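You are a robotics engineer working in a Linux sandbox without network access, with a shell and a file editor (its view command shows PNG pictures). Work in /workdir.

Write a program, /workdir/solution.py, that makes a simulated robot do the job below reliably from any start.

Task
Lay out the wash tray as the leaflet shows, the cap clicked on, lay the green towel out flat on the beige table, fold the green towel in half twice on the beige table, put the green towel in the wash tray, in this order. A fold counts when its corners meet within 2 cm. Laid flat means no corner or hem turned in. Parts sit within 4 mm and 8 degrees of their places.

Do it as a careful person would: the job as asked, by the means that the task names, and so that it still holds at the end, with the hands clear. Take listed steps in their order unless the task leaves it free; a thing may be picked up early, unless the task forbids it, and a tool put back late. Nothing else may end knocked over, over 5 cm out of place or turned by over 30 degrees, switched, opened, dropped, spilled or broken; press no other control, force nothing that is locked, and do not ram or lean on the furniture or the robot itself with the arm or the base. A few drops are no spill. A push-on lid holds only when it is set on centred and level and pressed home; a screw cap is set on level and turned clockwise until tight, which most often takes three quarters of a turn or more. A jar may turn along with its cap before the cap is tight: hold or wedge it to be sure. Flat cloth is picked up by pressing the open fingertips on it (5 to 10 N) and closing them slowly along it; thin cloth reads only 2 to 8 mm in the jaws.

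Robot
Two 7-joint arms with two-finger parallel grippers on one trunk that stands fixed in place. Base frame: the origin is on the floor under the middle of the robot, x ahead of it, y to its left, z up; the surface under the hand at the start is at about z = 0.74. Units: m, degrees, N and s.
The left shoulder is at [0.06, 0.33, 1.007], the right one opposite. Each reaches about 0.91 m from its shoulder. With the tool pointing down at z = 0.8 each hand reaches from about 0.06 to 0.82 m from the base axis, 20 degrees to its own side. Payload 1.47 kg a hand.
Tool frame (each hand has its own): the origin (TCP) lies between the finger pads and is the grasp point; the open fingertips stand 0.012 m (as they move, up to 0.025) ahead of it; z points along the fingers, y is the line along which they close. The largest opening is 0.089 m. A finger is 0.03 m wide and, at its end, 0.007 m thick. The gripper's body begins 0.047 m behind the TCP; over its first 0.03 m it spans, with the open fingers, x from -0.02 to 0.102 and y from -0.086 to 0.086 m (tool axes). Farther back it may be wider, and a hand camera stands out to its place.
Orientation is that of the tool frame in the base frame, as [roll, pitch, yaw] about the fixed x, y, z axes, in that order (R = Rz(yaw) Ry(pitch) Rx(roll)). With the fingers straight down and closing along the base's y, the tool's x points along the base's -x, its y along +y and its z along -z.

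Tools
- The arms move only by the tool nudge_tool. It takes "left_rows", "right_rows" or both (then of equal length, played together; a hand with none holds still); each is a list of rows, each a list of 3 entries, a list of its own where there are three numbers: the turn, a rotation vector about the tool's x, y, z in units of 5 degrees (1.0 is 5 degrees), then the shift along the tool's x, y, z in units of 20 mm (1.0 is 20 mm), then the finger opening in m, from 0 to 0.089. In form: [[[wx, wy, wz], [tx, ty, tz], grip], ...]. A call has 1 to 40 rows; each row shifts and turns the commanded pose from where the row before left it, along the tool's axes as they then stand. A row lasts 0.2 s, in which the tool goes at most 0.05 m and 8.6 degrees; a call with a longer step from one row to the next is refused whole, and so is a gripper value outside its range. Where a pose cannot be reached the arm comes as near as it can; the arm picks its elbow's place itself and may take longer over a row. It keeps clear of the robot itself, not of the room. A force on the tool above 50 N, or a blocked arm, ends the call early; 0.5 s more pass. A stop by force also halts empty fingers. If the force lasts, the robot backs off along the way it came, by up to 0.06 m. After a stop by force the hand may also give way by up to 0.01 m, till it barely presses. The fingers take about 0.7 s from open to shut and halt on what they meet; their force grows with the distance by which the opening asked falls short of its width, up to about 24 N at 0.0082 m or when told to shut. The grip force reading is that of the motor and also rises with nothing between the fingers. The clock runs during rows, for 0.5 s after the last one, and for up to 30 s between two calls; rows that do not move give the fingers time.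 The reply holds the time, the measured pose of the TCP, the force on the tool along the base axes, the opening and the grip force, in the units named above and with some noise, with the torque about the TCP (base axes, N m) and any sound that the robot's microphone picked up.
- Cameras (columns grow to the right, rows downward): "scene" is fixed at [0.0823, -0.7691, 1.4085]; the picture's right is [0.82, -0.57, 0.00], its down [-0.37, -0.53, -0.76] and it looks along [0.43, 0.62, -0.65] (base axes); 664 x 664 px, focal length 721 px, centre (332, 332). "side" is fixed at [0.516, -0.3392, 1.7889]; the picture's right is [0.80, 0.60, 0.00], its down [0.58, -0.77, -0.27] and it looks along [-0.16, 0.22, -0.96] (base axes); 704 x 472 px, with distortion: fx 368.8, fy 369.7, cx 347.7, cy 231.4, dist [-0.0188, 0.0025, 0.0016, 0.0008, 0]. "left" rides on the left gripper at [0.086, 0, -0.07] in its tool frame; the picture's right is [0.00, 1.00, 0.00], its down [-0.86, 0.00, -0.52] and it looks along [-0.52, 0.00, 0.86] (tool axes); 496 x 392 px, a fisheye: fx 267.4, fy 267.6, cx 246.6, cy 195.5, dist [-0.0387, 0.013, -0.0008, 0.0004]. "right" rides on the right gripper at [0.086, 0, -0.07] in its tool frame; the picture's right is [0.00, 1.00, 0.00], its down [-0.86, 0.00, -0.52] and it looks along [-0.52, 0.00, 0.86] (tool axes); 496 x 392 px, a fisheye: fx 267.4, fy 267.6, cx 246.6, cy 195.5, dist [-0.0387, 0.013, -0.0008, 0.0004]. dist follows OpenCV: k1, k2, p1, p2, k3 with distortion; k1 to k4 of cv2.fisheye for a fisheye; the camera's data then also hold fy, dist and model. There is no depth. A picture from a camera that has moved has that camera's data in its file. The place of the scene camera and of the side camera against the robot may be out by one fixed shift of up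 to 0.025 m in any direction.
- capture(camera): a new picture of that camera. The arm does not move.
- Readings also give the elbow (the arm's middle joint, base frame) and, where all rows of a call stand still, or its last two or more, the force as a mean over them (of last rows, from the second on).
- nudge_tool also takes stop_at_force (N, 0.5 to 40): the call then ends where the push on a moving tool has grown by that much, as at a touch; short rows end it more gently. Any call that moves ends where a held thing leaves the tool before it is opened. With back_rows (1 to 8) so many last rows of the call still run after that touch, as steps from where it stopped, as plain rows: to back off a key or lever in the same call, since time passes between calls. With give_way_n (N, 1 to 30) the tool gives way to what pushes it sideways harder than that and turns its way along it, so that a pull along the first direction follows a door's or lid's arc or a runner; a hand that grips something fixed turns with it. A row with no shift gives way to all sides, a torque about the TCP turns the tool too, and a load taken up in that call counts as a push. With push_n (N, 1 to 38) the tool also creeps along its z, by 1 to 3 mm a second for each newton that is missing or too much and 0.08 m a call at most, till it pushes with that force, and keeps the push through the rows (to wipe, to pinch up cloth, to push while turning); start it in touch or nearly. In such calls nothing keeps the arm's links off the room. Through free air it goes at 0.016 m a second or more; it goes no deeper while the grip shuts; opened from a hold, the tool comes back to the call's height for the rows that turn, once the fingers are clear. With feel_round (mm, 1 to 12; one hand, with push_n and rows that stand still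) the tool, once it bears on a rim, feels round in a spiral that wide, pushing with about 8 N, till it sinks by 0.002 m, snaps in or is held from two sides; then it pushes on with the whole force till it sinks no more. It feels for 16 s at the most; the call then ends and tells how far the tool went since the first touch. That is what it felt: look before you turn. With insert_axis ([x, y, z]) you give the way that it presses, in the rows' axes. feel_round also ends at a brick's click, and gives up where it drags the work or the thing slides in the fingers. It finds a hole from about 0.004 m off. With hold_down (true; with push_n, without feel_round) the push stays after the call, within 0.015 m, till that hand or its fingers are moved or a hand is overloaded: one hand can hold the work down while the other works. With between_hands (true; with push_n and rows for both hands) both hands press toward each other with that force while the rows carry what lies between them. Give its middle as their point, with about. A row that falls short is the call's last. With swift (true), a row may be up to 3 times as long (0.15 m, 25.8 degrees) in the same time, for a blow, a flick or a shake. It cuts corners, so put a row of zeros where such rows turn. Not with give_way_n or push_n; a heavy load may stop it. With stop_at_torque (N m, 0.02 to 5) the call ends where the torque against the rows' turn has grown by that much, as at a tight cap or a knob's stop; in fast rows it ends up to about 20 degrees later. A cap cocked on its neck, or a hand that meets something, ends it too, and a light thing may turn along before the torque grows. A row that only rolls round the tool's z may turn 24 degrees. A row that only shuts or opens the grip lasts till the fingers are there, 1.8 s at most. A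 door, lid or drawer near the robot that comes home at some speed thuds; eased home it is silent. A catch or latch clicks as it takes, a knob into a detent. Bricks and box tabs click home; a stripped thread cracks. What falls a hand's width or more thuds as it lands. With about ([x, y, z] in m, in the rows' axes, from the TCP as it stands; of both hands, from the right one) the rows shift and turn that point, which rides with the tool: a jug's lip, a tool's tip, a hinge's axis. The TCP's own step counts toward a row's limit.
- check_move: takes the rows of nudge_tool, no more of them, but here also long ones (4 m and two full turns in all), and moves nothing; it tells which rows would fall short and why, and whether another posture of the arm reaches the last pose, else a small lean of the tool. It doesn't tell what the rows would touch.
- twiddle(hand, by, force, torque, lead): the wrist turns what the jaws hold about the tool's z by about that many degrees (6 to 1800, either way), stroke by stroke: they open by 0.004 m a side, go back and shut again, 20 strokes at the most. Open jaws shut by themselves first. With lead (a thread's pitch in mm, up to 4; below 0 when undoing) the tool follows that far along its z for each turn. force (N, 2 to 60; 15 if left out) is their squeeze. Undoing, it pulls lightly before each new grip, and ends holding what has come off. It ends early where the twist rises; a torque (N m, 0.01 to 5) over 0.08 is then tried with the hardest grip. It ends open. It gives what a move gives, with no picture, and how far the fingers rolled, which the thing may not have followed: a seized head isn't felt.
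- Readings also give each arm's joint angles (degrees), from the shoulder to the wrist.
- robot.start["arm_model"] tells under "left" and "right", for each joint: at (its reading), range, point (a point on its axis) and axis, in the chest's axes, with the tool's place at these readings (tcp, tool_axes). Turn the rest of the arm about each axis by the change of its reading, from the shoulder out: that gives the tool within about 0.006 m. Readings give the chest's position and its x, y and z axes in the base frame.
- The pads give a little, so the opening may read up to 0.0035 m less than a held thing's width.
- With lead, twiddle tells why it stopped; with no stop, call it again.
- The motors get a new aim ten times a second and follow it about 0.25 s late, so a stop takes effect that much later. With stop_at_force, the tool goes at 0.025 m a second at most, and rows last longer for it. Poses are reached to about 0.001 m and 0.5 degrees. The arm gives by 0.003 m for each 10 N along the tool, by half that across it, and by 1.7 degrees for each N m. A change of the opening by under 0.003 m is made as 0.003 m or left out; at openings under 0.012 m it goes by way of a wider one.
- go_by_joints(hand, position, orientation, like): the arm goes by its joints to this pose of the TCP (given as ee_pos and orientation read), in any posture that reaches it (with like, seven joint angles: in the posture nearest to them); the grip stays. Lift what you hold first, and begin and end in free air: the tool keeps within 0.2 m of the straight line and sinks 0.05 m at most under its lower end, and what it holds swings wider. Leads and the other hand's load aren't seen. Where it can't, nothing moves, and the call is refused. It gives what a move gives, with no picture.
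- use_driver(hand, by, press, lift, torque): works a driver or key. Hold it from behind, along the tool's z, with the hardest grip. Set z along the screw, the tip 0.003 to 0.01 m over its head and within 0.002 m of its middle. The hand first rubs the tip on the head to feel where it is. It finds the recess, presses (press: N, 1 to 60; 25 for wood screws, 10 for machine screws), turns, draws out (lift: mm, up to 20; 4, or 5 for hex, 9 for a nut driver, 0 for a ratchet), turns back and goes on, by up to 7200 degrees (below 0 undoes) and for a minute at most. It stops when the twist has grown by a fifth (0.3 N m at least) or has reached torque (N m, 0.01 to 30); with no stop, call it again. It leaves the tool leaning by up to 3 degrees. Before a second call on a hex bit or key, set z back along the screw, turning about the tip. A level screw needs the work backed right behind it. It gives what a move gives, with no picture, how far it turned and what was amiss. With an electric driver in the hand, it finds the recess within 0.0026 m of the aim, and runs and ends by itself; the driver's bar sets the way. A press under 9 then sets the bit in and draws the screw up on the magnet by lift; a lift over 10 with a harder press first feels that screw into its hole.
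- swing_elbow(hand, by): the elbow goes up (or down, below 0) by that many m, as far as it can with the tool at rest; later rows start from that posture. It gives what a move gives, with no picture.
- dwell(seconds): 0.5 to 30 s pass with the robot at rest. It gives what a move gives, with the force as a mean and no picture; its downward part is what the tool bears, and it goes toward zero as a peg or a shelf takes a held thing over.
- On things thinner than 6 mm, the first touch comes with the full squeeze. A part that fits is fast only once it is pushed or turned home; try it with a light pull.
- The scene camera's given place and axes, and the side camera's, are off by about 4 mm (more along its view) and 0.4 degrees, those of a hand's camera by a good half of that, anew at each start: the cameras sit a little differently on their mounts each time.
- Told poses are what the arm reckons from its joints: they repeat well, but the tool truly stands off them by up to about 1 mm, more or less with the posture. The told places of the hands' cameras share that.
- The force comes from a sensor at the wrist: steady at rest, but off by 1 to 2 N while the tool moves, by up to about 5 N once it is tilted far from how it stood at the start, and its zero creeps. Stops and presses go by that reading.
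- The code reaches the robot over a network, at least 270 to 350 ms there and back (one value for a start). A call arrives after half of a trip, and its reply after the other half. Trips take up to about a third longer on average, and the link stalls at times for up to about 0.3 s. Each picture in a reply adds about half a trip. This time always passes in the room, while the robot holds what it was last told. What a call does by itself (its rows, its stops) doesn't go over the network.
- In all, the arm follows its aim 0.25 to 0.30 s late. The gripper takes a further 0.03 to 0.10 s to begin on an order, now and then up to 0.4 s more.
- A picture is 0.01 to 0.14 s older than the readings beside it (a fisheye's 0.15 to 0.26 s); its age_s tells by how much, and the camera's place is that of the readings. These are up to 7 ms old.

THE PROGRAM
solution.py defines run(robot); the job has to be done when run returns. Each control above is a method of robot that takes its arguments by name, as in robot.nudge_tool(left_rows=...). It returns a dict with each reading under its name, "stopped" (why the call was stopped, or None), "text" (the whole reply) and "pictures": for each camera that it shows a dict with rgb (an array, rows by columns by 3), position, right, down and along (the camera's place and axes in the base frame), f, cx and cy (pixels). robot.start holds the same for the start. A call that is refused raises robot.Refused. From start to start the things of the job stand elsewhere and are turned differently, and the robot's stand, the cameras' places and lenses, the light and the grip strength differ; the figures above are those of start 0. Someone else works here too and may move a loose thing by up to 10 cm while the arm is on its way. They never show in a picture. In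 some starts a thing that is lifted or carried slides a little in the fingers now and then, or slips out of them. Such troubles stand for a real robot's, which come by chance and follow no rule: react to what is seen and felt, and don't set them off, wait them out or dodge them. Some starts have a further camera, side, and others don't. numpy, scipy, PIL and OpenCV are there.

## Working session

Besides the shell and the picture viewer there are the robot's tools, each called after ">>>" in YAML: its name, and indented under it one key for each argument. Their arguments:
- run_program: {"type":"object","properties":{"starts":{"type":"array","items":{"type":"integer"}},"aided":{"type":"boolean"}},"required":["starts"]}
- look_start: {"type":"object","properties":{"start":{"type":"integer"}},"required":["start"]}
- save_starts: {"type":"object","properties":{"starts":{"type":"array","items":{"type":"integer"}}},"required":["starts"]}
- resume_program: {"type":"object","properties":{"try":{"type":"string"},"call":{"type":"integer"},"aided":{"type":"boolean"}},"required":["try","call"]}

Start 0 reads:
t: 0.0
left_ee_pos: [0.4406, 0.1416, 0.9927]
left_orientation: [-180.0, 0.0, -179.9]
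left_force: [0.0, 0.0, 0.0]
left_wrist_torque: [0.0, 0.0, 0.0]
left_finger_gap: 0.0888
left_grasp_force: 0.1
left_joint angles: [39.9, -9.7, -12.7, 122.9, -2.3, 66.6, -151.7]
left_elbow: [0.0679, 0.338, 1.3042]
right_ee_pos: [0.3656, -0.1403, 1.0862]
right_orientation: [180.0, -0.1, 179.9]
right_force: [0.0, 0.0, 0.0]
right_wrist_torque: [0.0, 0.0, 0.0]
right_finger_gap: 0.0888
right_grasp_force: 0.0
right_joint angles: [59.3, -25.0, -21.4, 119.6, -8.9, 84.0, -139.2]
right_elbow: [0.036, -0.4082, 1.2928]
chest position: [-0.0001, -0.0001, 1.0071]
chest axes: [[1.0, 0.0004, 0.0], [-0.0004, 1.0, 0.0], [0.0, 0.0, 1.0]]
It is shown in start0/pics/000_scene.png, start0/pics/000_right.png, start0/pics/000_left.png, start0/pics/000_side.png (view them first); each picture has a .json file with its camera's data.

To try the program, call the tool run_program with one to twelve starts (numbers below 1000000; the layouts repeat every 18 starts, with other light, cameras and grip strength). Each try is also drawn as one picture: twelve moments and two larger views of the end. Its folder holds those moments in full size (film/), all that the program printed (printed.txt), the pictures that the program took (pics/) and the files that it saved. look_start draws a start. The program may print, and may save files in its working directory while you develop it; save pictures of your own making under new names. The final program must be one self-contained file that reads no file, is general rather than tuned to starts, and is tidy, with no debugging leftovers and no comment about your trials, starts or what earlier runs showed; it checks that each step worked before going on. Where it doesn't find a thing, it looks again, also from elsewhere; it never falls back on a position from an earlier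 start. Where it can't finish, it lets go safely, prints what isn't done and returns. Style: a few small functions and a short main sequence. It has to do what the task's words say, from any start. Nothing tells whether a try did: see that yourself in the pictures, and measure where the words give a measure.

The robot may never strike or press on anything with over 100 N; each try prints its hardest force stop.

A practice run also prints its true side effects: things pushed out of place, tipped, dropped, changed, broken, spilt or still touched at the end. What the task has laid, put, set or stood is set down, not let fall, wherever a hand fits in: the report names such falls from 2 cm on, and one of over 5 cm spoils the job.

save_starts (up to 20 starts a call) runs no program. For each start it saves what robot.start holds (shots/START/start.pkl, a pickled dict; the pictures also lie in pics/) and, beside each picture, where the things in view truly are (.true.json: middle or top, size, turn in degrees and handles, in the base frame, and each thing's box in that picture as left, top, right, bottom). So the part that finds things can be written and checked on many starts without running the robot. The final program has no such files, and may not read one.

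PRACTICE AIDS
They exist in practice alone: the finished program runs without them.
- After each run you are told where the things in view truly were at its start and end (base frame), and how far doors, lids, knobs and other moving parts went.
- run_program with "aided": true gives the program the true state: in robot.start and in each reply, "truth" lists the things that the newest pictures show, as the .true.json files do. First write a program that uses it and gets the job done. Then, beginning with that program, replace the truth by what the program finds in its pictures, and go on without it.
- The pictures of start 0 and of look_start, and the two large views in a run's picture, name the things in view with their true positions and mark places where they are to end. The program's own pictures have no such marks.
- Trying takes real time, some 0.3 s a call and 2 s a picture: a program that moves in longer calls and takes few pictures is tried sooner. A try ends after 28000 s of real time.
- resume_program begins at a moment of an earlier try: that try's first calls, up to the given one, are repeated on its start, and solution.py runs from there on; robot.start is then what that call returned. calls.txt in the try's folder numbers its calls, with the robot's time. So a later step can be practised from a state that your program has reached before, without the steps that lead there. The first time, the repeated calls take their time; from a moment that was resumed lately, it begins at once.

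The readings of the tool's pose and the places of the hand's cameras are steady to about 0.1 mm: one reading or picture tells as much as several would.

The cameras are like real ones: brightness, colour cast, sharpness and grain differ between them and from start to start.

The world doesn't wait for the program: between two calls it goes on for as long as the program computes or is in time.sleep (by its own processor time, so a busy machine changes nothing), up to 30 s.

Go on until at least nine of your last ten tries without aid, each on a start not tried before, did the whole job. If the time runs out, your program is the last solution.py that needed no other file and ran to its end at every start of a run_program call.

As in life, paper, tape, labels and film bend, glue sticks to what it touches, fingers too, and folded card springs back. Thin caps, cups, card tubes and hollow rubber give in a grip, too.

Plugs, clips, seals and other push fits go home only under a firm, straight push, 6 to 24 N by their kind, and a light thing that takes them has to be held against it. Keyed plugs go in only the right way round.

```bash
cd /workdir; ls -laR . | head -50; nproc; free -g; python3 -c "import numpy, scipy, cv2, PIL; print(numpy.__version__, scipy.__version__, cv2.__version__, PIL.__version__)"; for f in start0/pics/*.json; do echo $f; cat $f; echo; done
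```

```text
.:
total 16
drwxr-xr-x  4 agent agent 4096 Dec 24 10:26 .
drwxr-xr-x 22 root  root  4096 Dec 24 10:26 ..
drwxr-xr-x  2 agent agent 4096 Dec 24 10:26 pics
drwxr-xr-x  3 agent agent 4096 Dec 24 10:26 start0

./pics:
total 8
drwxr-xr-x 2 agent agent 4096 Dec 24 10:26 .
drwxr-xr-x 4 agent agent 4096 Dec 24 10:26 ..

./start0:
total 12
drwxr-xr-x 3 agent agent 4096 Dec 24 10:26 .
drwxr-xr-x 4 agent agent 4096 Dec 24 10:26 ..
drwxr-xr-x 2 agent agent 4096 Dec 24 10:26 pics

./start0/pics:
total 1716
drwxr-xr-x 2 agent agent   4096 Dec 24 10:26 .
drwxr-xr-x 3 agent agent   4096 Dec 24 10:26 ..
-rw-r--r-- 1 agent agent    270 Jan  1  1970 000_left.json
-rw-r--r-- 1 agent agent 291668 Jan  1  1970 000_left.png
-rw-r--r-- 1 agent agent    274 Jan  1  1970 000_right.json
-rw-r--r-- 1 agent agent 317296 Jan  1  1970 000_right.png
-rw-r--r-- 1 agent agent    197 Jan  1  1970 000_scene.json
-rw-r--r-- 1 agent agent 652504 Jan  1  1970 000_scene.png
-rw-r--r-- 1 agent agent    274 Jan  1  1970 000_side.json
-rw-r--r-- 1 agent agent 459303 Jan  1  1970 000_side.png
2
               total        used        free      shared  buff/cache   available
Mem:               3           0           3           0           0           3
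Swap:              0           0           0
2.3.5 1.16.1 4.12.0 12.3.0
start0/pics/000_left.json
{"position": [0.355, 0.1425, 1.063], "right": [-0.0016, 1.0, -0.0005], "down": [0.8553, 0.0016, 0.5182], "along": [0.5182, 0.0004, -0.8553], "f": 267.4, "cx": 246.6, "cy": 195.5, "fy": 267.6, "dist": [-0.0387, 0.013, -0.0008, 0.0004], "model": "fisheye", "age_s": 0.168}
start0/pics/000_right.json
{"position": [0.2802, -0.1405, 1.1568], "right": [0.0013, 1.0, -0.0007], "down": [0.8562, -0.0008, 0.5166], "along": [0.5166, -0.0012, -0.8562], "f": 267.4, "cx": 246.6, "cy": 195.5, "fy": 267.6, "dist": [-0.0387, 0.013, -0.0008, 0.0004], "model": "fisheye", "age_s": 0.256}
start0/pics/000_scene.json
{"position": [0.0823, -0.7691, 1.4085], "right": [0.8221, -0.5694, 0.0], "down": [-0.37, -0.5342, -0.7601], "along": [0.4328, 0.6248, -0.6498], "f": 720.6, "cx": 332.0, "cy": 332.0, "age_s": 0.019}
start0/pics/000_side.json
{"position": [0.516, -0.3392, 1.7889], "right": [0.801, 0.5987, 0.0], "down": [0.5757, -0.7701, -0.2748], "along": [-0.1645, 0.2201, -0.9615], "f": 368.8, "cx": 347.7, "cy": 231.4, "fy": 369.7, "dist": [-0.0188, 0.0025, 0.0016, 0.0008, 0], "model": "radial", "age_s": 0.029}
```

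View /workdir/start0/pics/000_scene.png

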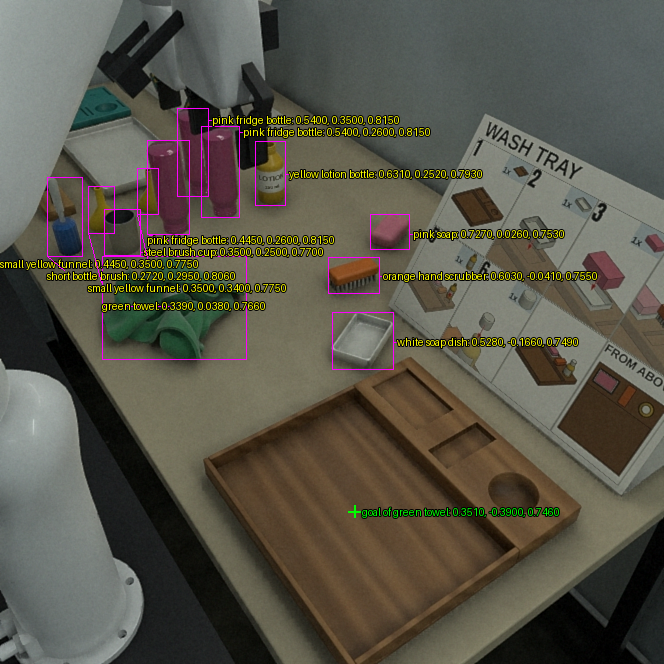

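View /workdir/start0/pics/000_side.png

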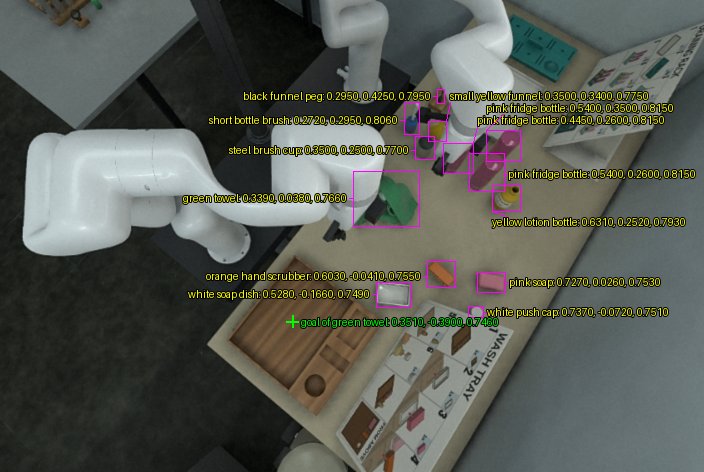

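View /workdir/start0/pics/000_left.png

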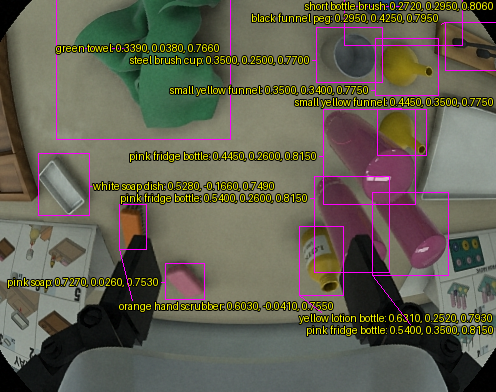

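View /workdir/start0/pics/000_right.png

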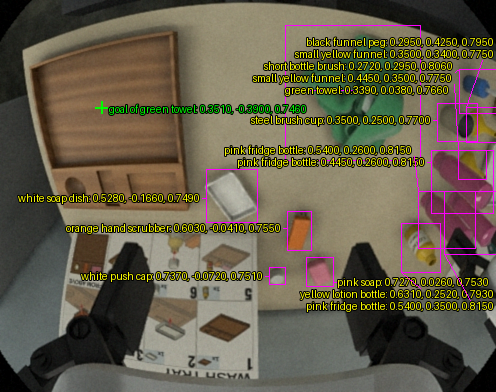

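>>> save_starts:
  starts: [0,1,2,3,4,5,6,7,8,9,10,11,12,13,14,15,16,17]

```text
shots/0: start.pkl, pics/000_scene.true.json, pics/000_right.true.json, pics/000_left.true.json, pics/000_side.true.json
shots/1: start.pkl, pics/000_scene.true.json, pics/000_right.true.json, pics/000_left.true.json, pics/000_side.true.json
shots/2: start.pkl, pics/000_scene.true.json, pics/000_right.true.json, pics/000_left.true.json, pics/000_side.true.json
shots/3: start.pkl, pics/000_scene.true.json, pics/000_right.true.json, pics/000_left.true.json, pics/000_side.true.json
shots/4: start.pkl, pics/000_scene.true.json, pics/000_right.true.json, pics/000_left.true.json, pics/000_side.true.json
shots/5: start.pkl, pics/000_scene.true.json, pics/000_right.true.json, pics/000_left.true.json, pics/000_side.true.json
shots/6: start.pkl, pics/000_scene.true.json, pics/000_right.true.json, pics/000_left.true.json, pics/000_side.true.json
shots/7: start.pkl, pics/000_scene.true.json, pics/000_right.true.json, pics/000_left.true.json, pics/000_side.true.json
shots/8: start.pkl, pics/000_scene.true.json, pics/000_right.true.json, pics/000_left.true.json, pics/000_side.true.json
shots/9: start.pkl, pics/000_scene.true.json, pics/000_right.true.json, pics/000_left.true.json, pics/000_side.true.json
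shots/10: start.pkl, pics/000_scene.true.json, pics/000_right.true.json, pics/000_left.true.json, pics/000_side.true.json
shots/11: start.pkl, pics/000_scene.true.json, pics/000_right.true.json, pics/000_left.true.json, pics/000_side.true.json
shots/12: start.pkl, pics/000_scene.true.json, pics/000_right.true.json, pics/000_left.true.json, pics/000_side.true.json
shots/13: start.pkl, pics/000_scene.true.json, pics/000_right.true.json, pics/000_left.true.json, pics/000_side.true.json
shots/14: start.pkl, pics/000_scene.true.json, pics/000_right.true.json, pics/000_left.true.json, pics/000_side.true.json
shots/15: start.pkl, pics/000_scene.true.json, pics/000_right.true.json, pics/000_left.true.json, pics/000_side.true.json
shots/16: start.pkl, pics/000_scene.true.json, pics/000_right.true.json, pics/000_left.true.json, pics/000_side.true.json
shots/17: start.pkl, pics/000_scene.true.json, pics/000_right.true.json, pics/000_left.true.json, pics/000_side.true.json
```

```bash
cd /workdir; ls -R shots/0 shots/1; cat shots/0/pics/000_side.true.json; python3 -c "
import pickle
d=pickle.load(open('shots/0/start.pkl','rb'))
for k,v in d.items():
    if k=='pictures':
        for c,p in v.items(): print(c,{a:(b.shape if hasattr(b,'shape') else b) for a,b in p.items()})
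    else: print(k,repr(v))
"
```

```text
shots/0:
pics
start.pkl

shots/0/pics:
000_left.json
000_left.png
000_left.true.json
000_right.json
000_right.png
000_right.true.json
000_scene.json
000_scene.png
000_scene.true.json
000_side.json
000_side.png
000_side.true.json

shots/1:
pics
start.pkl

shots/1/pics:
000_left.json
000_left.png
000_left.true.json
000_right.json
000_right.png
000_right.true.json
000_scene.json
000_scene.png
000_scene.true.json
000_side.json
000_side.png
000_side.true.json
{"time_s": 0.0, "things": [{"name": "white soap dish", "centre": [0.528, -0.166, 0.749], "size": [0.09, 0.058, 0.018], "yaw": -150.0, "tilt": 0, "foot_top_z": [0.74, 0.758], "box": [376, 282, 410, 307]}, {"name": "pink soap", "centre": [0.727, 0.026, 0.753], "size": [0.074, 0.044, 0.026], "yaw": -154.0, "tilt": 0, "foot_top_z": [0.74, 0.766], "box": [477, 272, 505, 292]}, {"name": "orange hand scrubber", "centre": [0.603, -0.041, 0.755], "size": [0.032, 0.076, 0.03], "yaw": -97.0, "tilt": 0, "foot_top_z": [0.74, 0.77], "box": [427, 261, 455, 287]}, {"name": "yellow lotion bottle", "centre": [0.631, 0.252, 0.793], "size": [0.05, 0.05, 0.106], "yaw": -22.0, "tilt": 0, "foot_top_z": [0.74, 0.846], "box": [492, 185, 520, 211]}, {"name": "white push cap", "centre": [0.737, -0.072, 0.751], "size": [0.033, 0.033, 0.023], "yaw": 62.0, "tilt": 0, "foot_top_z": [0.74, 0.763], "box": [468, 306, 483, 317]}, {"name": "green towel", "centre": [0.339, 0.038, 0.766], "corners": [[0.243, 0.075, 0.753], [0.319, -0.077, 0.755], [0.441, 0.013, 0.753], [0.396, 0.111, 0.757]], "top_z": 0.815, "own_corners": [[0.343, 0.023, 0.743], [0.319, -0.077, 0.755], [0.277, 0.118, 0.743], [0.441, 0.013, 0.753]], "lies_open": 0.23, "box": [353, 171, 419, 226]}, {"name": "beige table", "top": [0.547, 0.183, 0.74],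 "size": [1.515, 0.685], "yaw": 90.0}, {"name": "wash tray", "top": [0.351, -0.39, 0.746], "size": [0.278, 0.205], "yaw": 90.0}, {"name": "pink fridge bottle", "centre": [0.445, 0.26, 0.815], "size": [0.053, 0.053, 0.15], "yaw": 90.0, "tilt": 180, "foot_top_z": [0.74, 0.89], "box": [443, 143, 473, 173]}, {"name": "pink fridge bottle", "centre": [0.54, 0.26, 0.815], "size": [0.053, 0.053, 0.15], "yaw": 90.0, "tilt": 180, "foot_top_z": [0.74, 0.89], "box": [469, 153, 504, 191]}, {"name": "steel brush cup", "centre": [0.35, 0.25, 0.77], "size": [0.049, 0.049, 0.06], "yaw": -90.0, "tilt": 0, "foot_top_z": [0.74, 0.8], "box": [415, 136, 434, 159]}, {"name": "pink fridge bottle", "centre": [0.54, 0.35, 0.815], "size": [0.053, 0.053, 0.15], "yaw": 90.0, "tilt": 180, "foot_top_z": [0.74, 0.89], "box": [486, 130, 520, 161]}, {"name": "small yellow funnel", "centre": [0.445, 0.35, 0.775], "size": [0.058, 0.058, 0.07], "yaw": 90.0, "tilt": 180, "foot_top_z": [0.74, 0.81]}, {"name": "short bottle brush", "centre": [0.272, 0.295, 0.806], "size": [0.036, 0.036, 0.132], "yaw": -90.0, "tilt": 0, "foot_top_z": [0.74, 0.872], "box": [404, 102, 419, 134]}, {"name": "small yellow funnel", "centre": [0.35, 0.34, 0.775], "size": [0.058, 0.058, 0.07], "yaw": 90.0, "tilt": 180, "foot_top_z": [0.74, 0.81], "box": [428, 121, 446, 141]}, {"name": "black funnel peg", "centre": [0.295, 0.425, 0.795], "size": [0.014, 0.014, 0.095], "yaw": -90.0, "tilt": 0, "foot_top_z": [0.748, 0.843], "box": [437, 89, 444, 103]}]}stopped None
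text 't: 0.0\nleft_ee_pos: [0.4406, 0.1416, 0.9927]\nleft_orientation: [-180.0, 0.0, -179.9]\nleft_force: [0.0, 0.0, 0.0]\nleft_wrist_torque: [0.0, 0.0, 0.0]\nleft_finger_gap: 0.0888\nleft_grasp_force: 0.1\nleft_joint angles: [39.9, -9.7, -12.7, 122.9, -2.3, 66.6, -151.7]\nleft_elbow: [0.0679, 0.338, 1.3042]\nright_ee_pos: [0.3656, -0.1403, 1.0862]\nright_orientation: [180.0, -0.1, 179.9]\nright_force: [0.0, 0.0, 0.0]\nright_wrist_torque: [0.0, 0.0, 0.0]\nright_finger_gap: 0.0888\nright_grasp_force: 0.0\nright_joint angles: [59.3, -25.0, -21.4, 119.6, -8.9, 84.0, -139.2]\nright_elbow: [0.036, -0.4082, 1.2928]\nchest position: [-0.0001, -0.0001, 1.0071]\nchest axes: [[1.0, 0.0004, 0.0], [-0.0004, 1.0, 0.0], [0.0, 0.0, 1.0]]'
t 0.0
left_ee_pos [0.4406, 0.1416, 0.9927]
left_orientation [-180.0, 0.0, -179.9]
left_force [0.0, 0.0, 0.0]
left_wrist_torque [0.0, 0.0, 0.0]
left_finger_gap 0.0888
left_grasp_force 0.1
left_joint angles [39.9, -9.7, -12.7, 122.9, -2.3, 66.6, -151.7]
left_elbow [0.0679, 0.338, 1.3042]
right_ee_pos [0.3656, -0.1403, 1.0862]
right_orientation [180.0, -0.1, 179.9]
right_force [0.0, 0.0, 0.0]
right_wrist_torque [0.0, 0.0, 0.0]
right_finger_gap 0.0888
right_grasp_force 0.0
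right_joint angles [59.3, -25.0, -21.4, 119.6, -8.9, 84.0, -139.2]
right_elbow [0.036, -0.4082, 1.2928]
chest position [-0.0001, -0.0001, 1.0071]
chest axes [[1.0, 0.0004, 0.0], [-0.0004, 1.0, 0.0], [0.0, 0.0, 1.0]]
scene {'position': (3,), 'right': (3,), 'down': (3,), 'along': (3,), 'f': 720.6, 'cx': 332.0, 'cy': 332.0, 'age_s': 0.019, 'rgb': (664, 664, 3)}
right {'position': (3,), 'right': (3,), 'down': (3,), 'along': (3,), 'f': 267.4, 'cx': 246.6, 'cy': 195.5, 'fy': 267.6, 'dist': (4,), 'model': 'fisheye', 'age_s': 0.256, 'rgb': (392, 496, 3)}
left {'position': (3,), 'right': (3,), 'down': (3,), 'along': (3,), 'f': 267.4, 'cx': 246.6, 'cy': 195.5, 'fy': 267.6, 'dist': (4,), 'model': 'fisheye', 'age_s': 0.168, 'rgb': (392, 496, 3)}
side {'position': (3,), 'right': (3,), 'down': (3,), 'along': (3,), 'f': 368.8, 'cx': 347.7, 'cy': 231.4, 'fy': 369.7, 'dist': (5,), 'model': 'radial', 'age_s': 0.029, 'rgb': (472, 704, 3)}
arm_model {'left': {'at': [39.86, -9.71, -12.7, 122.89, -2.28, 66.58, -151.71], 'range': [[-175.0, 175.0], [-116.0, 118.0], [-175.0, 175.0], [-3.0, 181.0], [-175.0, 175.0], [-95.0, 178.0], [-175.0, 175.0]], 'point': [[0.06, 0.33, 0.0], [0.06, 0.33, 0.0], [0.0221, 0.3617, 0.2888], [0.0682, 0.3382, 0.2974], [0.3737, 0.1775, 0.2325], [0.3737, 0.1775, 0.2325], [0.4406, 0.1415, 0.1355]], 'axis': [[0.0, 0.0, -1.0], [0.641, 0.7676, 0.0], [0.1294, -0.1081, -0.9857], [0.459, 0.8877, -0.0371], [-0.8084, 0.4346, 0.3972], [0.4733, 0.8809, -0.0005], [-0.0001, 0.0006, 1.0]], 'slides': [False, False, False, False, False, False, False], 'tcp': [0.4406, 0.1414, -0.0143], 'tool_axes': [[-1.0, -0.0007, -0.0001], [-0.0007, 1.0, -0.0006], [0.0001, -0.0006, -1.0]]}, 'right': {'at': [59.31, -24.96, -21.43, 119.57, -8.89, 84.03, -139.22], 'range': [[-175.0, 175.0], [-116.0, 118.0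], [-175.0, 175.0], [-3.0, 181.0], [-175.0, 175.0], [-95.0, 178.0], [-175.0, 175.0]], 'point': [[0.06, -0.33, 0.0], [0.06, -0.33, 0.0], [-0.0031, -0.4363, 0.2656], [0.036, -0.408, 0.2863], [0.3083, -0.1898, 0.3261], [0.3083, -0.1898, 0.3261], [0.3658, -0.1404, 0.229]], 'axis': [[0.0, 0.0, 1.0], [-0.86, 0.5103, 0.0], [-0.2153, -0.3628, 0.9066], [-0.6315, 0.7599, 0.1542], [0.7541, 0.6481, -0.1059], [-0.6518, 0.7584, 0.0006], [-0.0018, -0.0008, -1.0]], 'slides': [False, False, False, False, False, False, False], 'tcp': [0.3655, -0.1405, 0.0792], 'tool_axes': [[-1.0, 0.0018, 0.0018], [0.0018, 1.0, -0.0008], [-0.0018, -0.0008, -1.0]]}}
```

```bash
cd /workdir; cat > summ.py <<'E'
import pickle, json, glob, sys, os
import numpy as np
for s in map(int, sys.argv[1:]):
    d=pickle.load(open(f'shots/{s}/start.pkl','rb'))
    things={}
    for f in glob.glob(f'shots/{s}/pics/*.true.json'):
        for t in json.load(open(f))['things']:
            things[(t['name'],tuple(t.get('centre',t.get('top',[]))))]=t
    print('==',s, list(d['pictures']), d['left_ee_pos'], d['right_ee_pos'], d['chest position'], d['arm_model']['left']['point'][0], d['pictures']['scene']['position'])
    for (n,c),t in sorted(things.items()):
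        print('   ',n,c,t.get('size'),t.get('yaw'),t.get('tilt'), t.get('lies_open',''), t.get('top_z',''))
E
python3 summ.py 0 1 2 3 4 5
```

```text
== 0 ['scene', 'right', 'left', 'side'] [0.4406, 0.1416, 0.9927] [0.3656, -0.1403, 1.0862] [-0.0001, -0.0001, 1.0071] [0.06, 0.33, 0.0] [ 0.0823 -0.7691  1.4085]
    beige table (0.547, 0.183, 0.74) [1.515, 0.685] 90.0 None  
    black funnel peg (0.295, 0.425, 0.795) [0.014, 0.014, 0.095] -90.0 0  
    green towel (0.339, 0.038, 0.766) None None None 0.23 0.815
    orange hand scrubber (0.603, -0.041, 0.755) [0.032, 0.076, 0.03] -97.0 0  
    pink fridge bottle (0.445, 0.26, 0.815) [0.053, 0.053, 0.15] 90.0 180  
    pink fridge bottle (0.54, 0.26, 0.815) [0.053, 0.053, 0.15] 90.0 180  
    pink fridge bottle (0.54, 0.35, 0.815) [0.053, 0.053, 0.15] 90.0 180  
    pink soap (0.727, 0.026, 0.753) [0.074, 0.044, 0.026] -154.0 0  
    short bottle brush (0.272, 0.295, 0.806) [0.036, 0.036, 0.132] -90.0 0  
    small yellow funnel (0.35, 0.34, 0.775) [0.058, 0.058, 0.07] 90.0 180  
    small yellow funnel (0.445, 0.35, 0.775) [0.058, 0.058, 0.07] 90.0 180  
    steel brush cup (0.35, 0.25, 0.77) [0.049, 0.049, 0.06] -90.0 0  
    wash tray (0.351, -0.39, 0.746) [0.278, 0.205] 90.0 None  
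    white push cap (0.737, -0.072, 0.751) [0.033, 0.033, 0.023] 62.0 0  
    white soap dish (0.528, -0.166, 0.749) [0.09, 0.058, 0.018] -150.0 0  
    yellow lotion bottle (0.631, 0.252, 0.793) [0.05, 0.05, 0.106] -22.0 0  
== 1 ['scene', 'right', 'left', 'side'] [0.4473, 0.2795, 1.0885] [0.4331, -0.1636, 1.0478] [-0.0001, 0.0001, 1.0071] [0.06, 0.33, 0.0] [ 0.7561 -0.5328  1.5982]
    beige table (0.547, 0.233, 0.74) [1.515, 0.685] 90.0 None  
    green towel (0.351, 0.096, 0.763) None None None 0.25 0.816
    orange hand scrubber (0.56, 0.141, 0.755) [0.032, 0.076, 0.03] -57.0 0  
    pink fridge bottle (0.445, 0.31, 0.815) [0.053, 0.053, 0.15] 90.0 180  
    pink fridge bottle (0.54, 0.31, 0.815) [0.053, 0.053, 0.15] 90.0 180  
    pink fridge bottle (0.54, 0.4, 0.815) [0.053, 0.053, 0.15] 90.0 180  
    pink soap (0.459, -0.102, 0.753) [0.074, 0.044, 0.026] 81.0 0  
    short bottle brush (0.272, 0.345, 0.806) [0.036, 0.036, 0.132] -90.0 0  
    small yellow funnel (0.35, 0.39, 0.775) [0.058, 0.058, 0.07] 90.0 180  
    small yellow funnel (0.445, 0.4, 0.775) [0.058, 0.058, 0.07] 90.0 180  
    steel brush cup (0.35, 0.3, 0.77) [0.049, 0.049, 0.06] -90.0 0  
    wash tray (0.351, -0.34, 0.746) [0.278, 0.205] 90.0 None  
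    wash tray (0.395, -0.34, 0.754) [0.29, 0.306, 0.028] -90.0 0  
    white push cap (0.715, 0.157, 0.751) [0.033, 0.033, 0.023] 91.0 0  
    white soap dish (0.642, 0.023, 0.749) [0.09, 0.058, 0.018] 74.0 0  
    yellow lotion bottle (0.648, 0.251, 0.793) [0.05, 0.05, 0.106] 127.0 0  
== 2 ['scene', 'right', 'left', 'side'] [0.4455, 0.1246, 1.0263] [0.405, -0.2238, 1.0845] [0.0, 0.0001, 1.0069] [0.06, 0.33, 0.0] [ 0.3236 -0.8773  1.3614]
    beige table (0.547, 0.183, 0.74) [1.515, 0.685] 90.0 None  
    green towel (0.395, 0.036, 0.763) None None None 0.24 0.816
    orange hand scrubber (0.719, 0.065, 0.755) [0.032, 0.076, 0.03] -66.0 0  
    pink fridge bottle (0.445, 0.26, 0.815) [0.053, 0.053, 0.15] 90.0 180  
    pink fridge bottle (0.54, 0.26, 0.815) [0.053, 0.053, 0.15] 90.0 180  
    pink fridge bottle (0.54, 0.35, 0.815) [0.053, 0.053, 0.15] 90.0 180  
    pink soap (0.63, -0.05, 0.753) [0.074, 0.044, 0.026] -67.0 0  
    short bottle brush (0.272, 0.295, 0.806) [0.036, 0.036, 0.132] -90.0 0  
    small yellow funnel (0.35, 0.34, 0.775) [0.058, 0.058, 0.07] 90.0 180  
    small yellow funnel (0.445, 0.35, 0.775) [0.058, 0.058, 0.07] 90.0 180  
    steel brush cup (0.35, 0.25, 0.77) [0.049, 0.049, 0.06] -90.0 0  
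    wash tray (0.351, -0.39, 0.746) [0.278, 0.205] 90.0 None  
    wash tray (0.395, -0.39, 0.754) [0.29, 0.306, 0.028] -90.0 0  
    white push cap (0.628, -0.159, 0.751) [0.033, 0.033, 0.023] -112.0 0  
    white soap dish (0.517, -0.094, 0.749) [0.09, 0.058, 0.018] 129.0 0  
    yellow lotion bottle (0.665, 0.193, 0.793) [0.05, 0.05, 0.106] -108.0 0  
== 3 ['scene', 'right', 'left', 'side'] [0.4725, 0.1309, 1.0134] [0.4086, -0.2177, 1.0858] [0.0002, -0.0, 1.0071] [0.06, 0.33, 0.0] [ 0.1512 -0.9924  1.7441]
    beige table (0.547, 0.183, 0.74) [1.515, 0.685] 90.0 None  
    green towel (0.368, 0.038, 0.763) None None None 0.25 0.805
    orange hand scrubber (0.65, 0.084, 0.755) [0.032, 0.076, 0.03] 80.0 0  
    pink fridge bottle (0.445, 0.26, 0.815) [0.053, 0.053, 0.15] 90.0 180  
    pink fridge bottle (0.54, 0.26, 0.815) [0.053, 0.053, 0.15] 90.0 180  
    pink fridge bottle (0.54, 0.35, 0.815) [0.053, 0.053, 0.15] 90.0 180  
    pink soap (0.65, -0.037, 0.753) [0.074, 0.044, 0.026] 96.0 0  
    short bottle brush (0.272, 0.295, 0.806) [0.036, 0.036, 0.132] -90.0 0  
    small yellow funnel (0.35, 0.34, 0.775) [0.058, 0.058, 0.07] 90.0 180  
    small yellow funnel (0.445, 0.35, 0.775) [0.058, 0.058, 0.07] 90.0 180  
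    steel brush cup (0.35, 0.25, 0.77) [0.049, 0.049, 0.06] -90.0 0  
    wash tray (0.351, -0.39, 0.746) [0.278, 0.205] 90.0 None  
    wash tray (0.395, -0.39, 0.754) [0.29, 0.306, 0.028] -90.0 0  
    white push cap (0.547, -0.138, 0.751) [0.033, 0.033, 0.023] -34.0 0  
    white soap dish (0.62, -0.194, 0.749) [0.09, 0.058, 0.018] -97.0 0  
    yellow lotion bottle (0.758, 0.059, 0.793) [0.05, 0.05, 0.106] 175.0 0  
== 4 ['scene', 'right', 'left', 'side'] [0.3704, 0.1275, 1.0717] [0.4806, -0.3006, 0.9873] [0.0, 0.0001, 1.007] [0.06, 0.33, 0.0] [ 0.3854 -0.8519  1.458 ]
    beige table (0.647, 0.133, 0.74) [1.515, 0.685] 90.0 None  
    black funnel peg (0.395, 0.375, 0.795) [0.014, 0.014, 0.095] -90.0 0  
    green towel (0.445, -0.024, 0.761) None None None 0.27 0.803
    orange hand scrubber (0.654, 0.01, 0.755) [0.032, 0.076, 0.03] -104.0 0  
    pink fridge bottle (0.545, 0.21, 0.815) [0.053, 0.053, 0.15] 90.0 180  
    pink fridge bottle (0.64, 0.21, 0.815) [0.053, 0.053, 0.15] 90.0 180  
    pink soap (0.862, -0.022, 0.753) [0.074, 0.044, 0.026] -93.0 0  
    short bottle brush (0.372, 0.245, 0.806) [0.036, 0.036, 0.132] -90.0 0  
    small yellow funnel (0.45, 0.29, 0.775) [0.058, 0.058, 0.07] 90.0 180  
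    small yellow funnel (0.545, 0.3, 0.775) [0.058, 0.058, 0.07] 90.0 180  
    steel brush cup (0.45, 0.2, 0.77) [0.049, 0.049, 0.06] -90.0 0  
    wash tray (0.451, -0.44, 0.746) [0.278, 0.205] 90.0 None  
    wash tray (0.495, -0.44, 0.754) [0.29, 0.306, 0.028] -90.0 0  
    white push cap (0.711, -0.078, 0.751) [0.033, 0.033, 0.023] -62.0 0  
    white soap dish (0.57, -0.219, 0.749) [0.09, 0.058, 0.018] 161.0 0  
    yellow lotion bottle (0.757, 0.058, 0.793) [0.05, 0.05, 0.106] 47.0 0  
== 5 ['scene', 'right', 'left', 'side'] [0.4813, 0.3643, 1.0297] [0.3884, -0.0517, 1.0543] [0.0002, -0.0, 1.0071] [0.06, 0.33, 0.0] [ 0.3608 -0.5203  1.5927]
    beige table (0.648, 0.332, 0.74) [1.515, 0.685] 90.0 None  
    black funnel peg (0.395, 0.575, 0.795) [0.014, 0.014, 0.095] -90.0 0  
    green towel (0.511, 0.214, 0.764) None None None 0.24 0.82
    orange hand scrubber (0.633, -0.016, 0.755) [0.032, 0.076, 0.03] -154.0 0  
    pink fridge bottle (0.545, 0.41, 0.815) [0.053, 0.053, 0.15] 90.0 180  
    pink fridge bottle (0.64, 0.41, 0.815) [0.053, 0.053, 0.15] 90.0 180  
    pink fridge bottle (0.64, 0.5, 0.815) [0.053, 0.053, 0.15] 90.0 180  
    pink soap (0.809, 0.139, 0.753) [0.074, 0.044, 0.026] -98.0 0  
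    short bottle brush (0.372, 0.445, 0.806) [0.036, 0.036, 0.132] -90.0 0  
    small yellow funnel (0.45, 0.49, 0.775) [0.058, 0.058, 0.07] 90.0 180  
    small yellow funnel (0.545, 0.5, 0.775) [0.058, 0.058, 0.07] 90.0 180  
    steel brush cup (0.45, 0.4, 0.77) [0.049, 0.049, 0.06] -90.0 0  
    wash tray (0.451, -0.24, 0.746) [0.278, 0.205] 90.0 None  
    white push cap (0.659, 0.302, 0.751) [0.033, 0.033, 0.023] 119.0 0  
    white soap dish (0.514, -0.004, 0.749) [0.09, 0.058, 0.018] 155.0 0  
    yellow lotion bottle (0.67, 0.114, 0.793) [0.05, 0.05, 0.106] 104.0 0  
```

```bash
cd /workdir; cat > mont.py <<'E'
import pickle, sys, numpy as np, cv2
cam=sys.argv[1]; out=sys.argv[2]; cols=int(sys.argv[3]); ims=[]
for s in sys.argv[4:]:
    d=pickle.load(open(f'shots/{s}/start.pkl','rb'))
    if cam in d['pictures']:
        im=d['pictures'][cam]['rgb'][:,:,::-1].copy()
        cv2.putText(im,s,(5,25),0,0.8,(0,0,255),2); ims.append(im)
H=max(i.shape[0] for i in ims); W=max(i.shape[1] for i in ims)
rows=(len(ims)+cols-1)//cols
M=np.zeros((rows*H,cols*W,3),np.uint8)
for k,i in enumerate(ims): M[k//cols*H:k//cols*H+i.shape[0],k%cols*W:k%cols*W+i.shape[1]]=i
cv2.imwrite(out,M)
E
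mkdir -p v; python3 mont.py scene v/a.png 3 0 1 2 3 4 5; python3 mont.py scene v/b.png 3 6 7 8 9 10 11; python3 mont.py scene v/c.png 3 12 13 14 15 16 17
```

```text
(no output)
```

View /workdir/v/a.png

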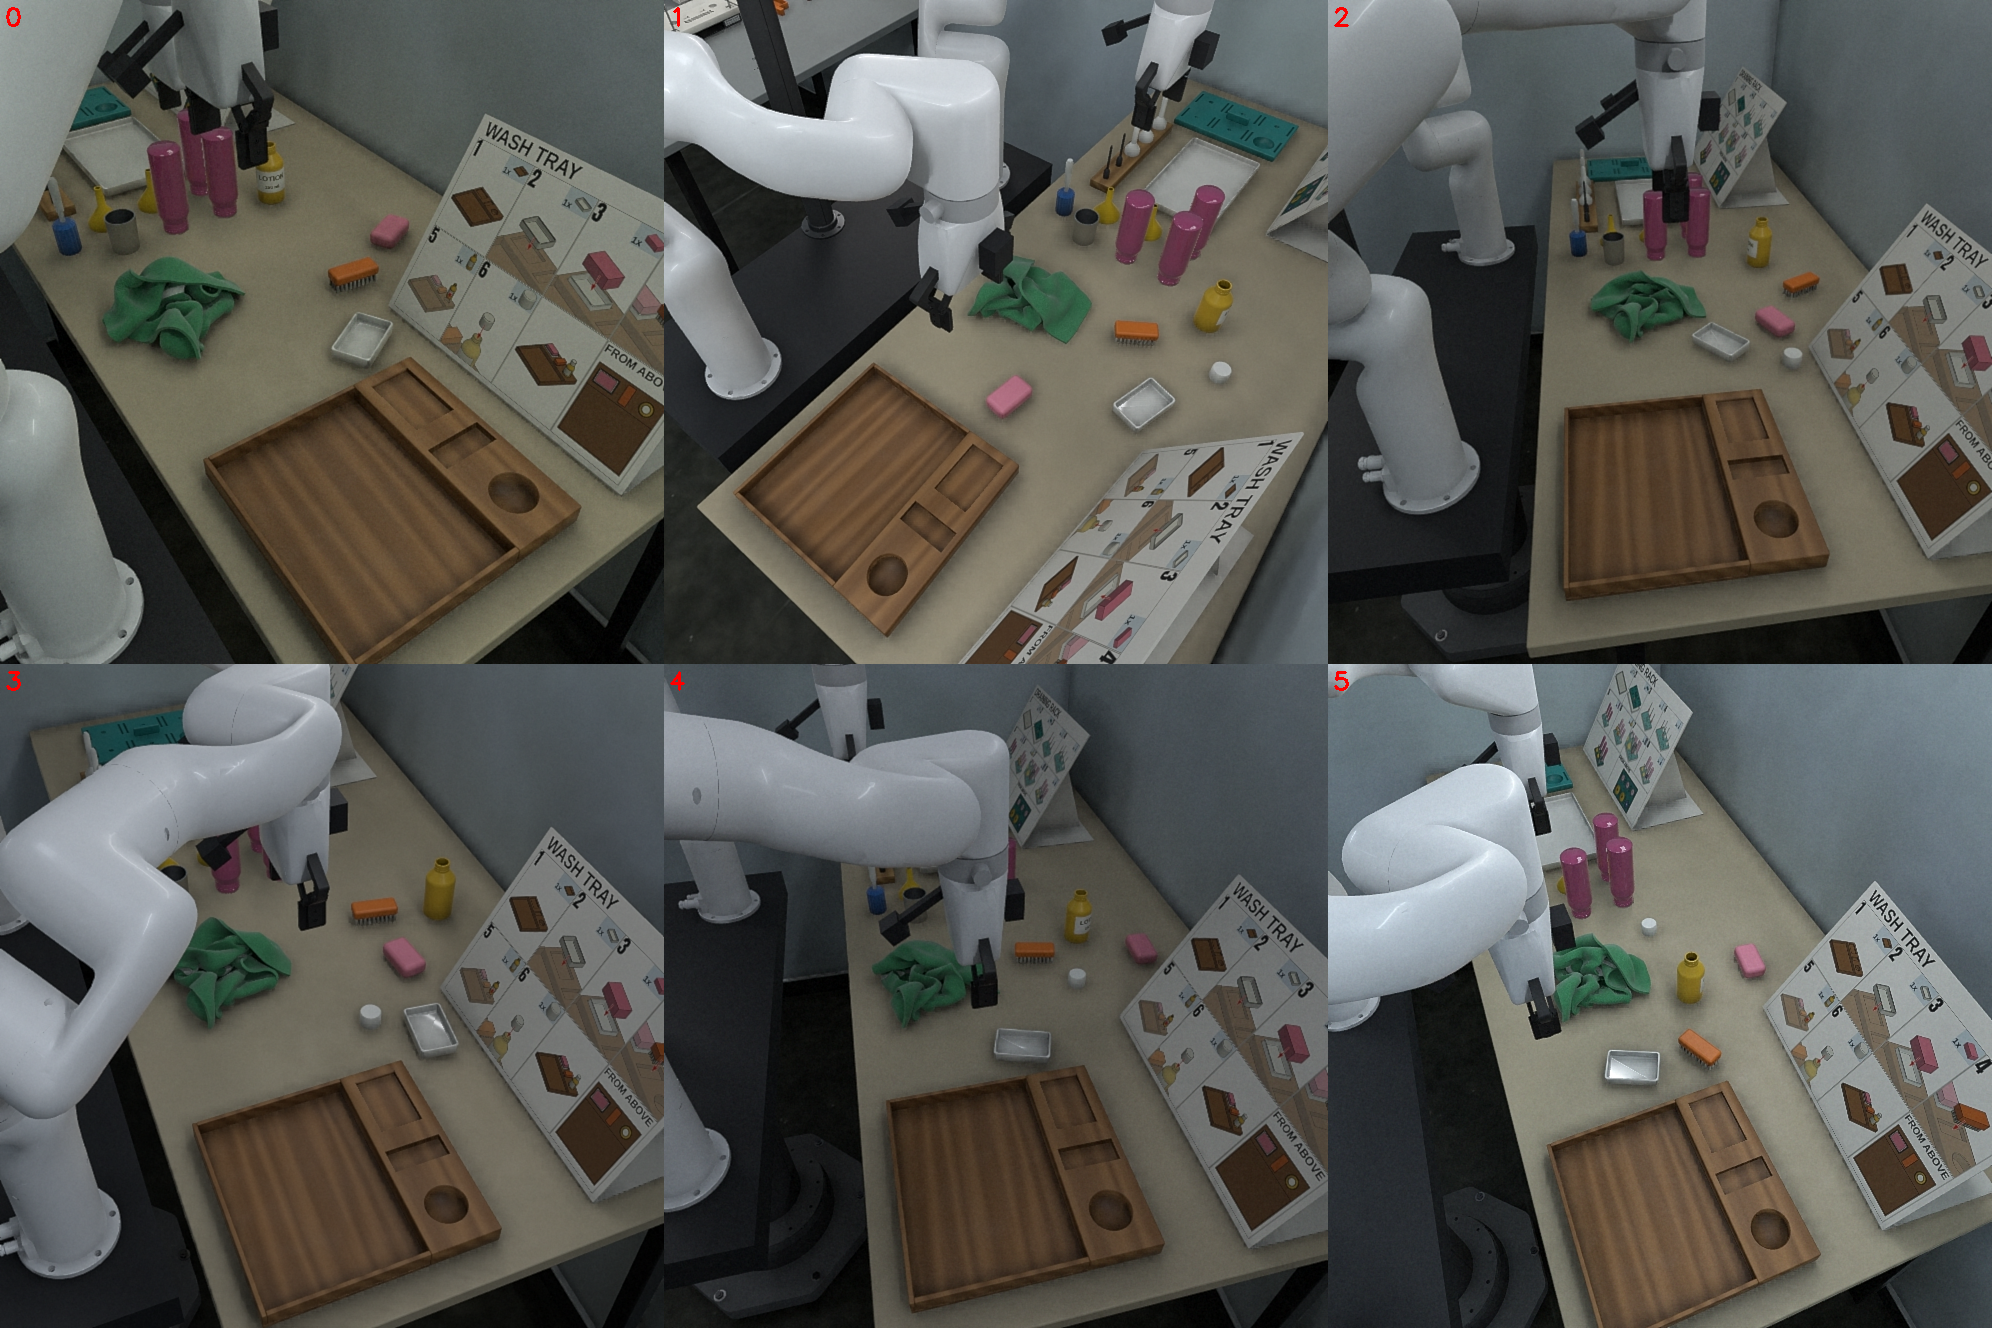

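```bash
cd /workdir; cat > summ2.py <<'E'
import pickle, json, glob, sys, os
import numpy as np
for s in map(int, sys.argv[1:]):
    d=pickle.load(open(f'shots/{s}/start.pkl','rb'))
    things={}
    for f in glob.glob(f'shots/{s}/pics/*.true.json'):
        for t in json.load(open(f))['things']:
            if t['name']=='wash tray' and 'top' not in t: continue
            things[t['name']]=t
    o=[]
    for n in ['beige table','wash tray','green towel','white soap dish','pink soap','orange hand scrubber','yellow lotion bottle','white push cap']:
        t=things.get(n)
        if t is None: o.append(n+'?'); continue
        c=t.get('centre',t.get('top'))
        o.append('%s(%.2f,%.2f,%s)'%(n.split()[-1],c[0],c[1],t.get('yaw',t.get('lies_open'))))
    print(s,len(d['pictures']),' '.join(o))
E
python3 summ2.py $(seq 0 17)
```

```text
0 4 table(0.55,0.18,90.0) tray(0.35,-0.39,90.0) towel(0.34,0.04,0.23) dish(0.53,-0.17,-150.0) soap(0.73,0.03,-154.0) scrubber(0.60,-0.04,-97.0) bottle(0.63,0.25,-22.0) cap(0.74,-0.07,62.0)
1 4 table(0.55,0.23,90.0) tray(0.35,-0.34,90.0) towel(0.35,0.10,0.25) dish(0.64,0.02,74.0) soap(0.46,-0.10,81.0) scrubber(0.56,0.14,-57.0) bottle(0.65,0.25,127.0) cap(0.71,0.16,91.0)
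2 4 table(0.55,0.18,90.0) tray(0.35,-0.39,90.0) towel(0.40,0.04,0.24) dish(0.52,-0.09,129.0) soap(0.63,-0.05,-67.0) scrubber(0.72,0.07,-66.0) bottle(0.67,0.19,-108.0) cap(0.63,-0.16,-112.0)
3 4 table(0.55,0.18,90.0) tray(0.35,-0.39,90.0) towel(0.37,0.04,0.25) dish(0.62,-0.19,-97.0) soap(0.65,-0.04,96.0) scrubber(0.65,0.08,80.0) bottle(0.76,0.06,175.0) cap(0.55,-0.14,-34.0)
4 4 table(0.65,0.13,90.0) tray(0.45,-0.44,90.0) towel(0.45,-0.02,0.27) dish(0.57,-0.22,161.0) soap(0.86,-0.02,-93.0) scrubber(0.65,0.01,-104.0) bottle(0.76,0.06,47.0) cap(0.71,-0.08,-62.0)
5 4 table(0.65,0.33,90.0) tray(0.45,-0.24,90.0) towel(0.51,0.21,0.24) dish(0.51,-0.00,155.0) soap(0.81,0.14,-98.0) scrubber(0.63,-0.02,-154.0) bottle(0.67,0.11,104.0) cap(0.66,0.30,119.0)
6 4 table(0.55,0.23,90.0) tray(0.35,-0.34,90.0) towel(0.34,0.09,0.24) dish(0.43,-0.11,92.0) soap(0.64,0.08,-88.0) scrubber(0.63,0.27,-44.0) bottle(0.53,0.16,-123.0) cap(0.75,0.15,32.0)
7 4 table(0.65,0.33,90.0) tray(0.45,-0.24,90.0) towel(0.42,0.21,0.25) dish(0.63,0.00,-94.0) soap(0.66,0.11,76.0) scrubber(0.78,0.16,164.0) bottle(0.68,0.24,89.0) cap(0.76,0.36,0.0)
8 4 table(0.60,0.23,90.0) tray(0.40,-0.34,90.0) towel(0.37,0.09,0.23) dish(0.61,-0.13,-86.0) soap(0.65,0.22,96.0) scrubber(0.50,-0.09,-26.0) bottle(0.63,0.13,-151.0) cap(0.73,0.06,82.0)
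9 4 table(0.55,0.18,90.0) tray(0.35,-0.39,90.0) towel(0.36,0.02,0.24) dish(0.70,-0.00,-134.0) soap(0.57,-0.09,-21.0) scrubber(0.56,0.03,121.0) bottle(0.66,0.24,-1.0) cap(0.66,0.15,12.0)
10 4 table(0.60,0.13,90.0) tray(0.40,-0.44,90.0) towel(0.43,0.00,0.21) dish(0.71,-0.11,102.0) soap(0.51,-0.23,-38.0) scrubber(0.72,0.01,20.0) bottle(0.64,0.05,-127.0) cap(0.63,0.14,-99.0)
11 4 table(0.65,0.18,90.0) tray(0.45,-0.39,90.0) towel(0.44,0.06,0.23) dish(0.50,-0.13,-99.0) soap(0.66,0.02,-110.0) scrubber(0.80,0.06,128.0) bottle(0.74,0.20,105.0) cap(0.76,-0.02,-54.0)
12 4 table(0.60,0.28,90.0) tray(0.40,-0.29,90.0) towel(0.43,0.10,0.25) dish(0.54,0.00,-165.0) soap(0.68,0.04,-38.0) scrubber(0.56,0.26,130.0) bottle(0.68,0.17,89.0) cap(0.76,0.26,71.0)
13 4 table(0.55,0.18,90.0) tray(0.35,-0.39,90.0) towel(0.36,0.04,0.25) dish(0.42,-0.15,-121.0) soap(0.59,0.09,10.0) scrubber(0.68,0.20,-15.0) bottle(0.62,-0.04,78.0) cap(0.71,-0.03,136.0)
14 4 table(0.55,0.18,90.0) tray(0.35,-0.39,90.0) towel(0.33,0.02,0.24) dish(0.54,-0.11,-116.0) soap(0.40,-0.11,111.0) scrubber(0.68,0.04,-28.0) bottle(0.56,0.07,-67.0) cap(0.76,0.04,168.0)
15 4 table(0.55,0.23,90.0) tray(0.35,-0.34,90.0) towel(0.31,0.09,0.22) dish(0.59,-0.12,8.0) soap(0.57,0.14,-162.0) scrubber(0.58,0.04,-90.0) bottle(0.71,0.16,-31.0) cap(0.44,0.23,-151.0)
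16 4 table(0.55,0.18,90.0) tray(0.35,-0.39,90.0) towel(0.35,0.04,0.23) dish(0.44,-0.11,-32.0) soap(0.57,-0.05,43.0) scrubber(0.74,0.04,-80.0) bottle(0.50,0.18,4.0) cap(0.67,0.22,-155.0)
17 4 table(0.55,0.28,90.0) tray(0.35,-0.29,90.0) towel(0.33,0.13,0.26) dish(0.48,-0.01,143.0) soap(0.66,0.32,48.0) scrubber(0.59,0.11,-120.0) bottle(0.74,0.09,-112.0) cap(0.56,0.21,-164.0)
```

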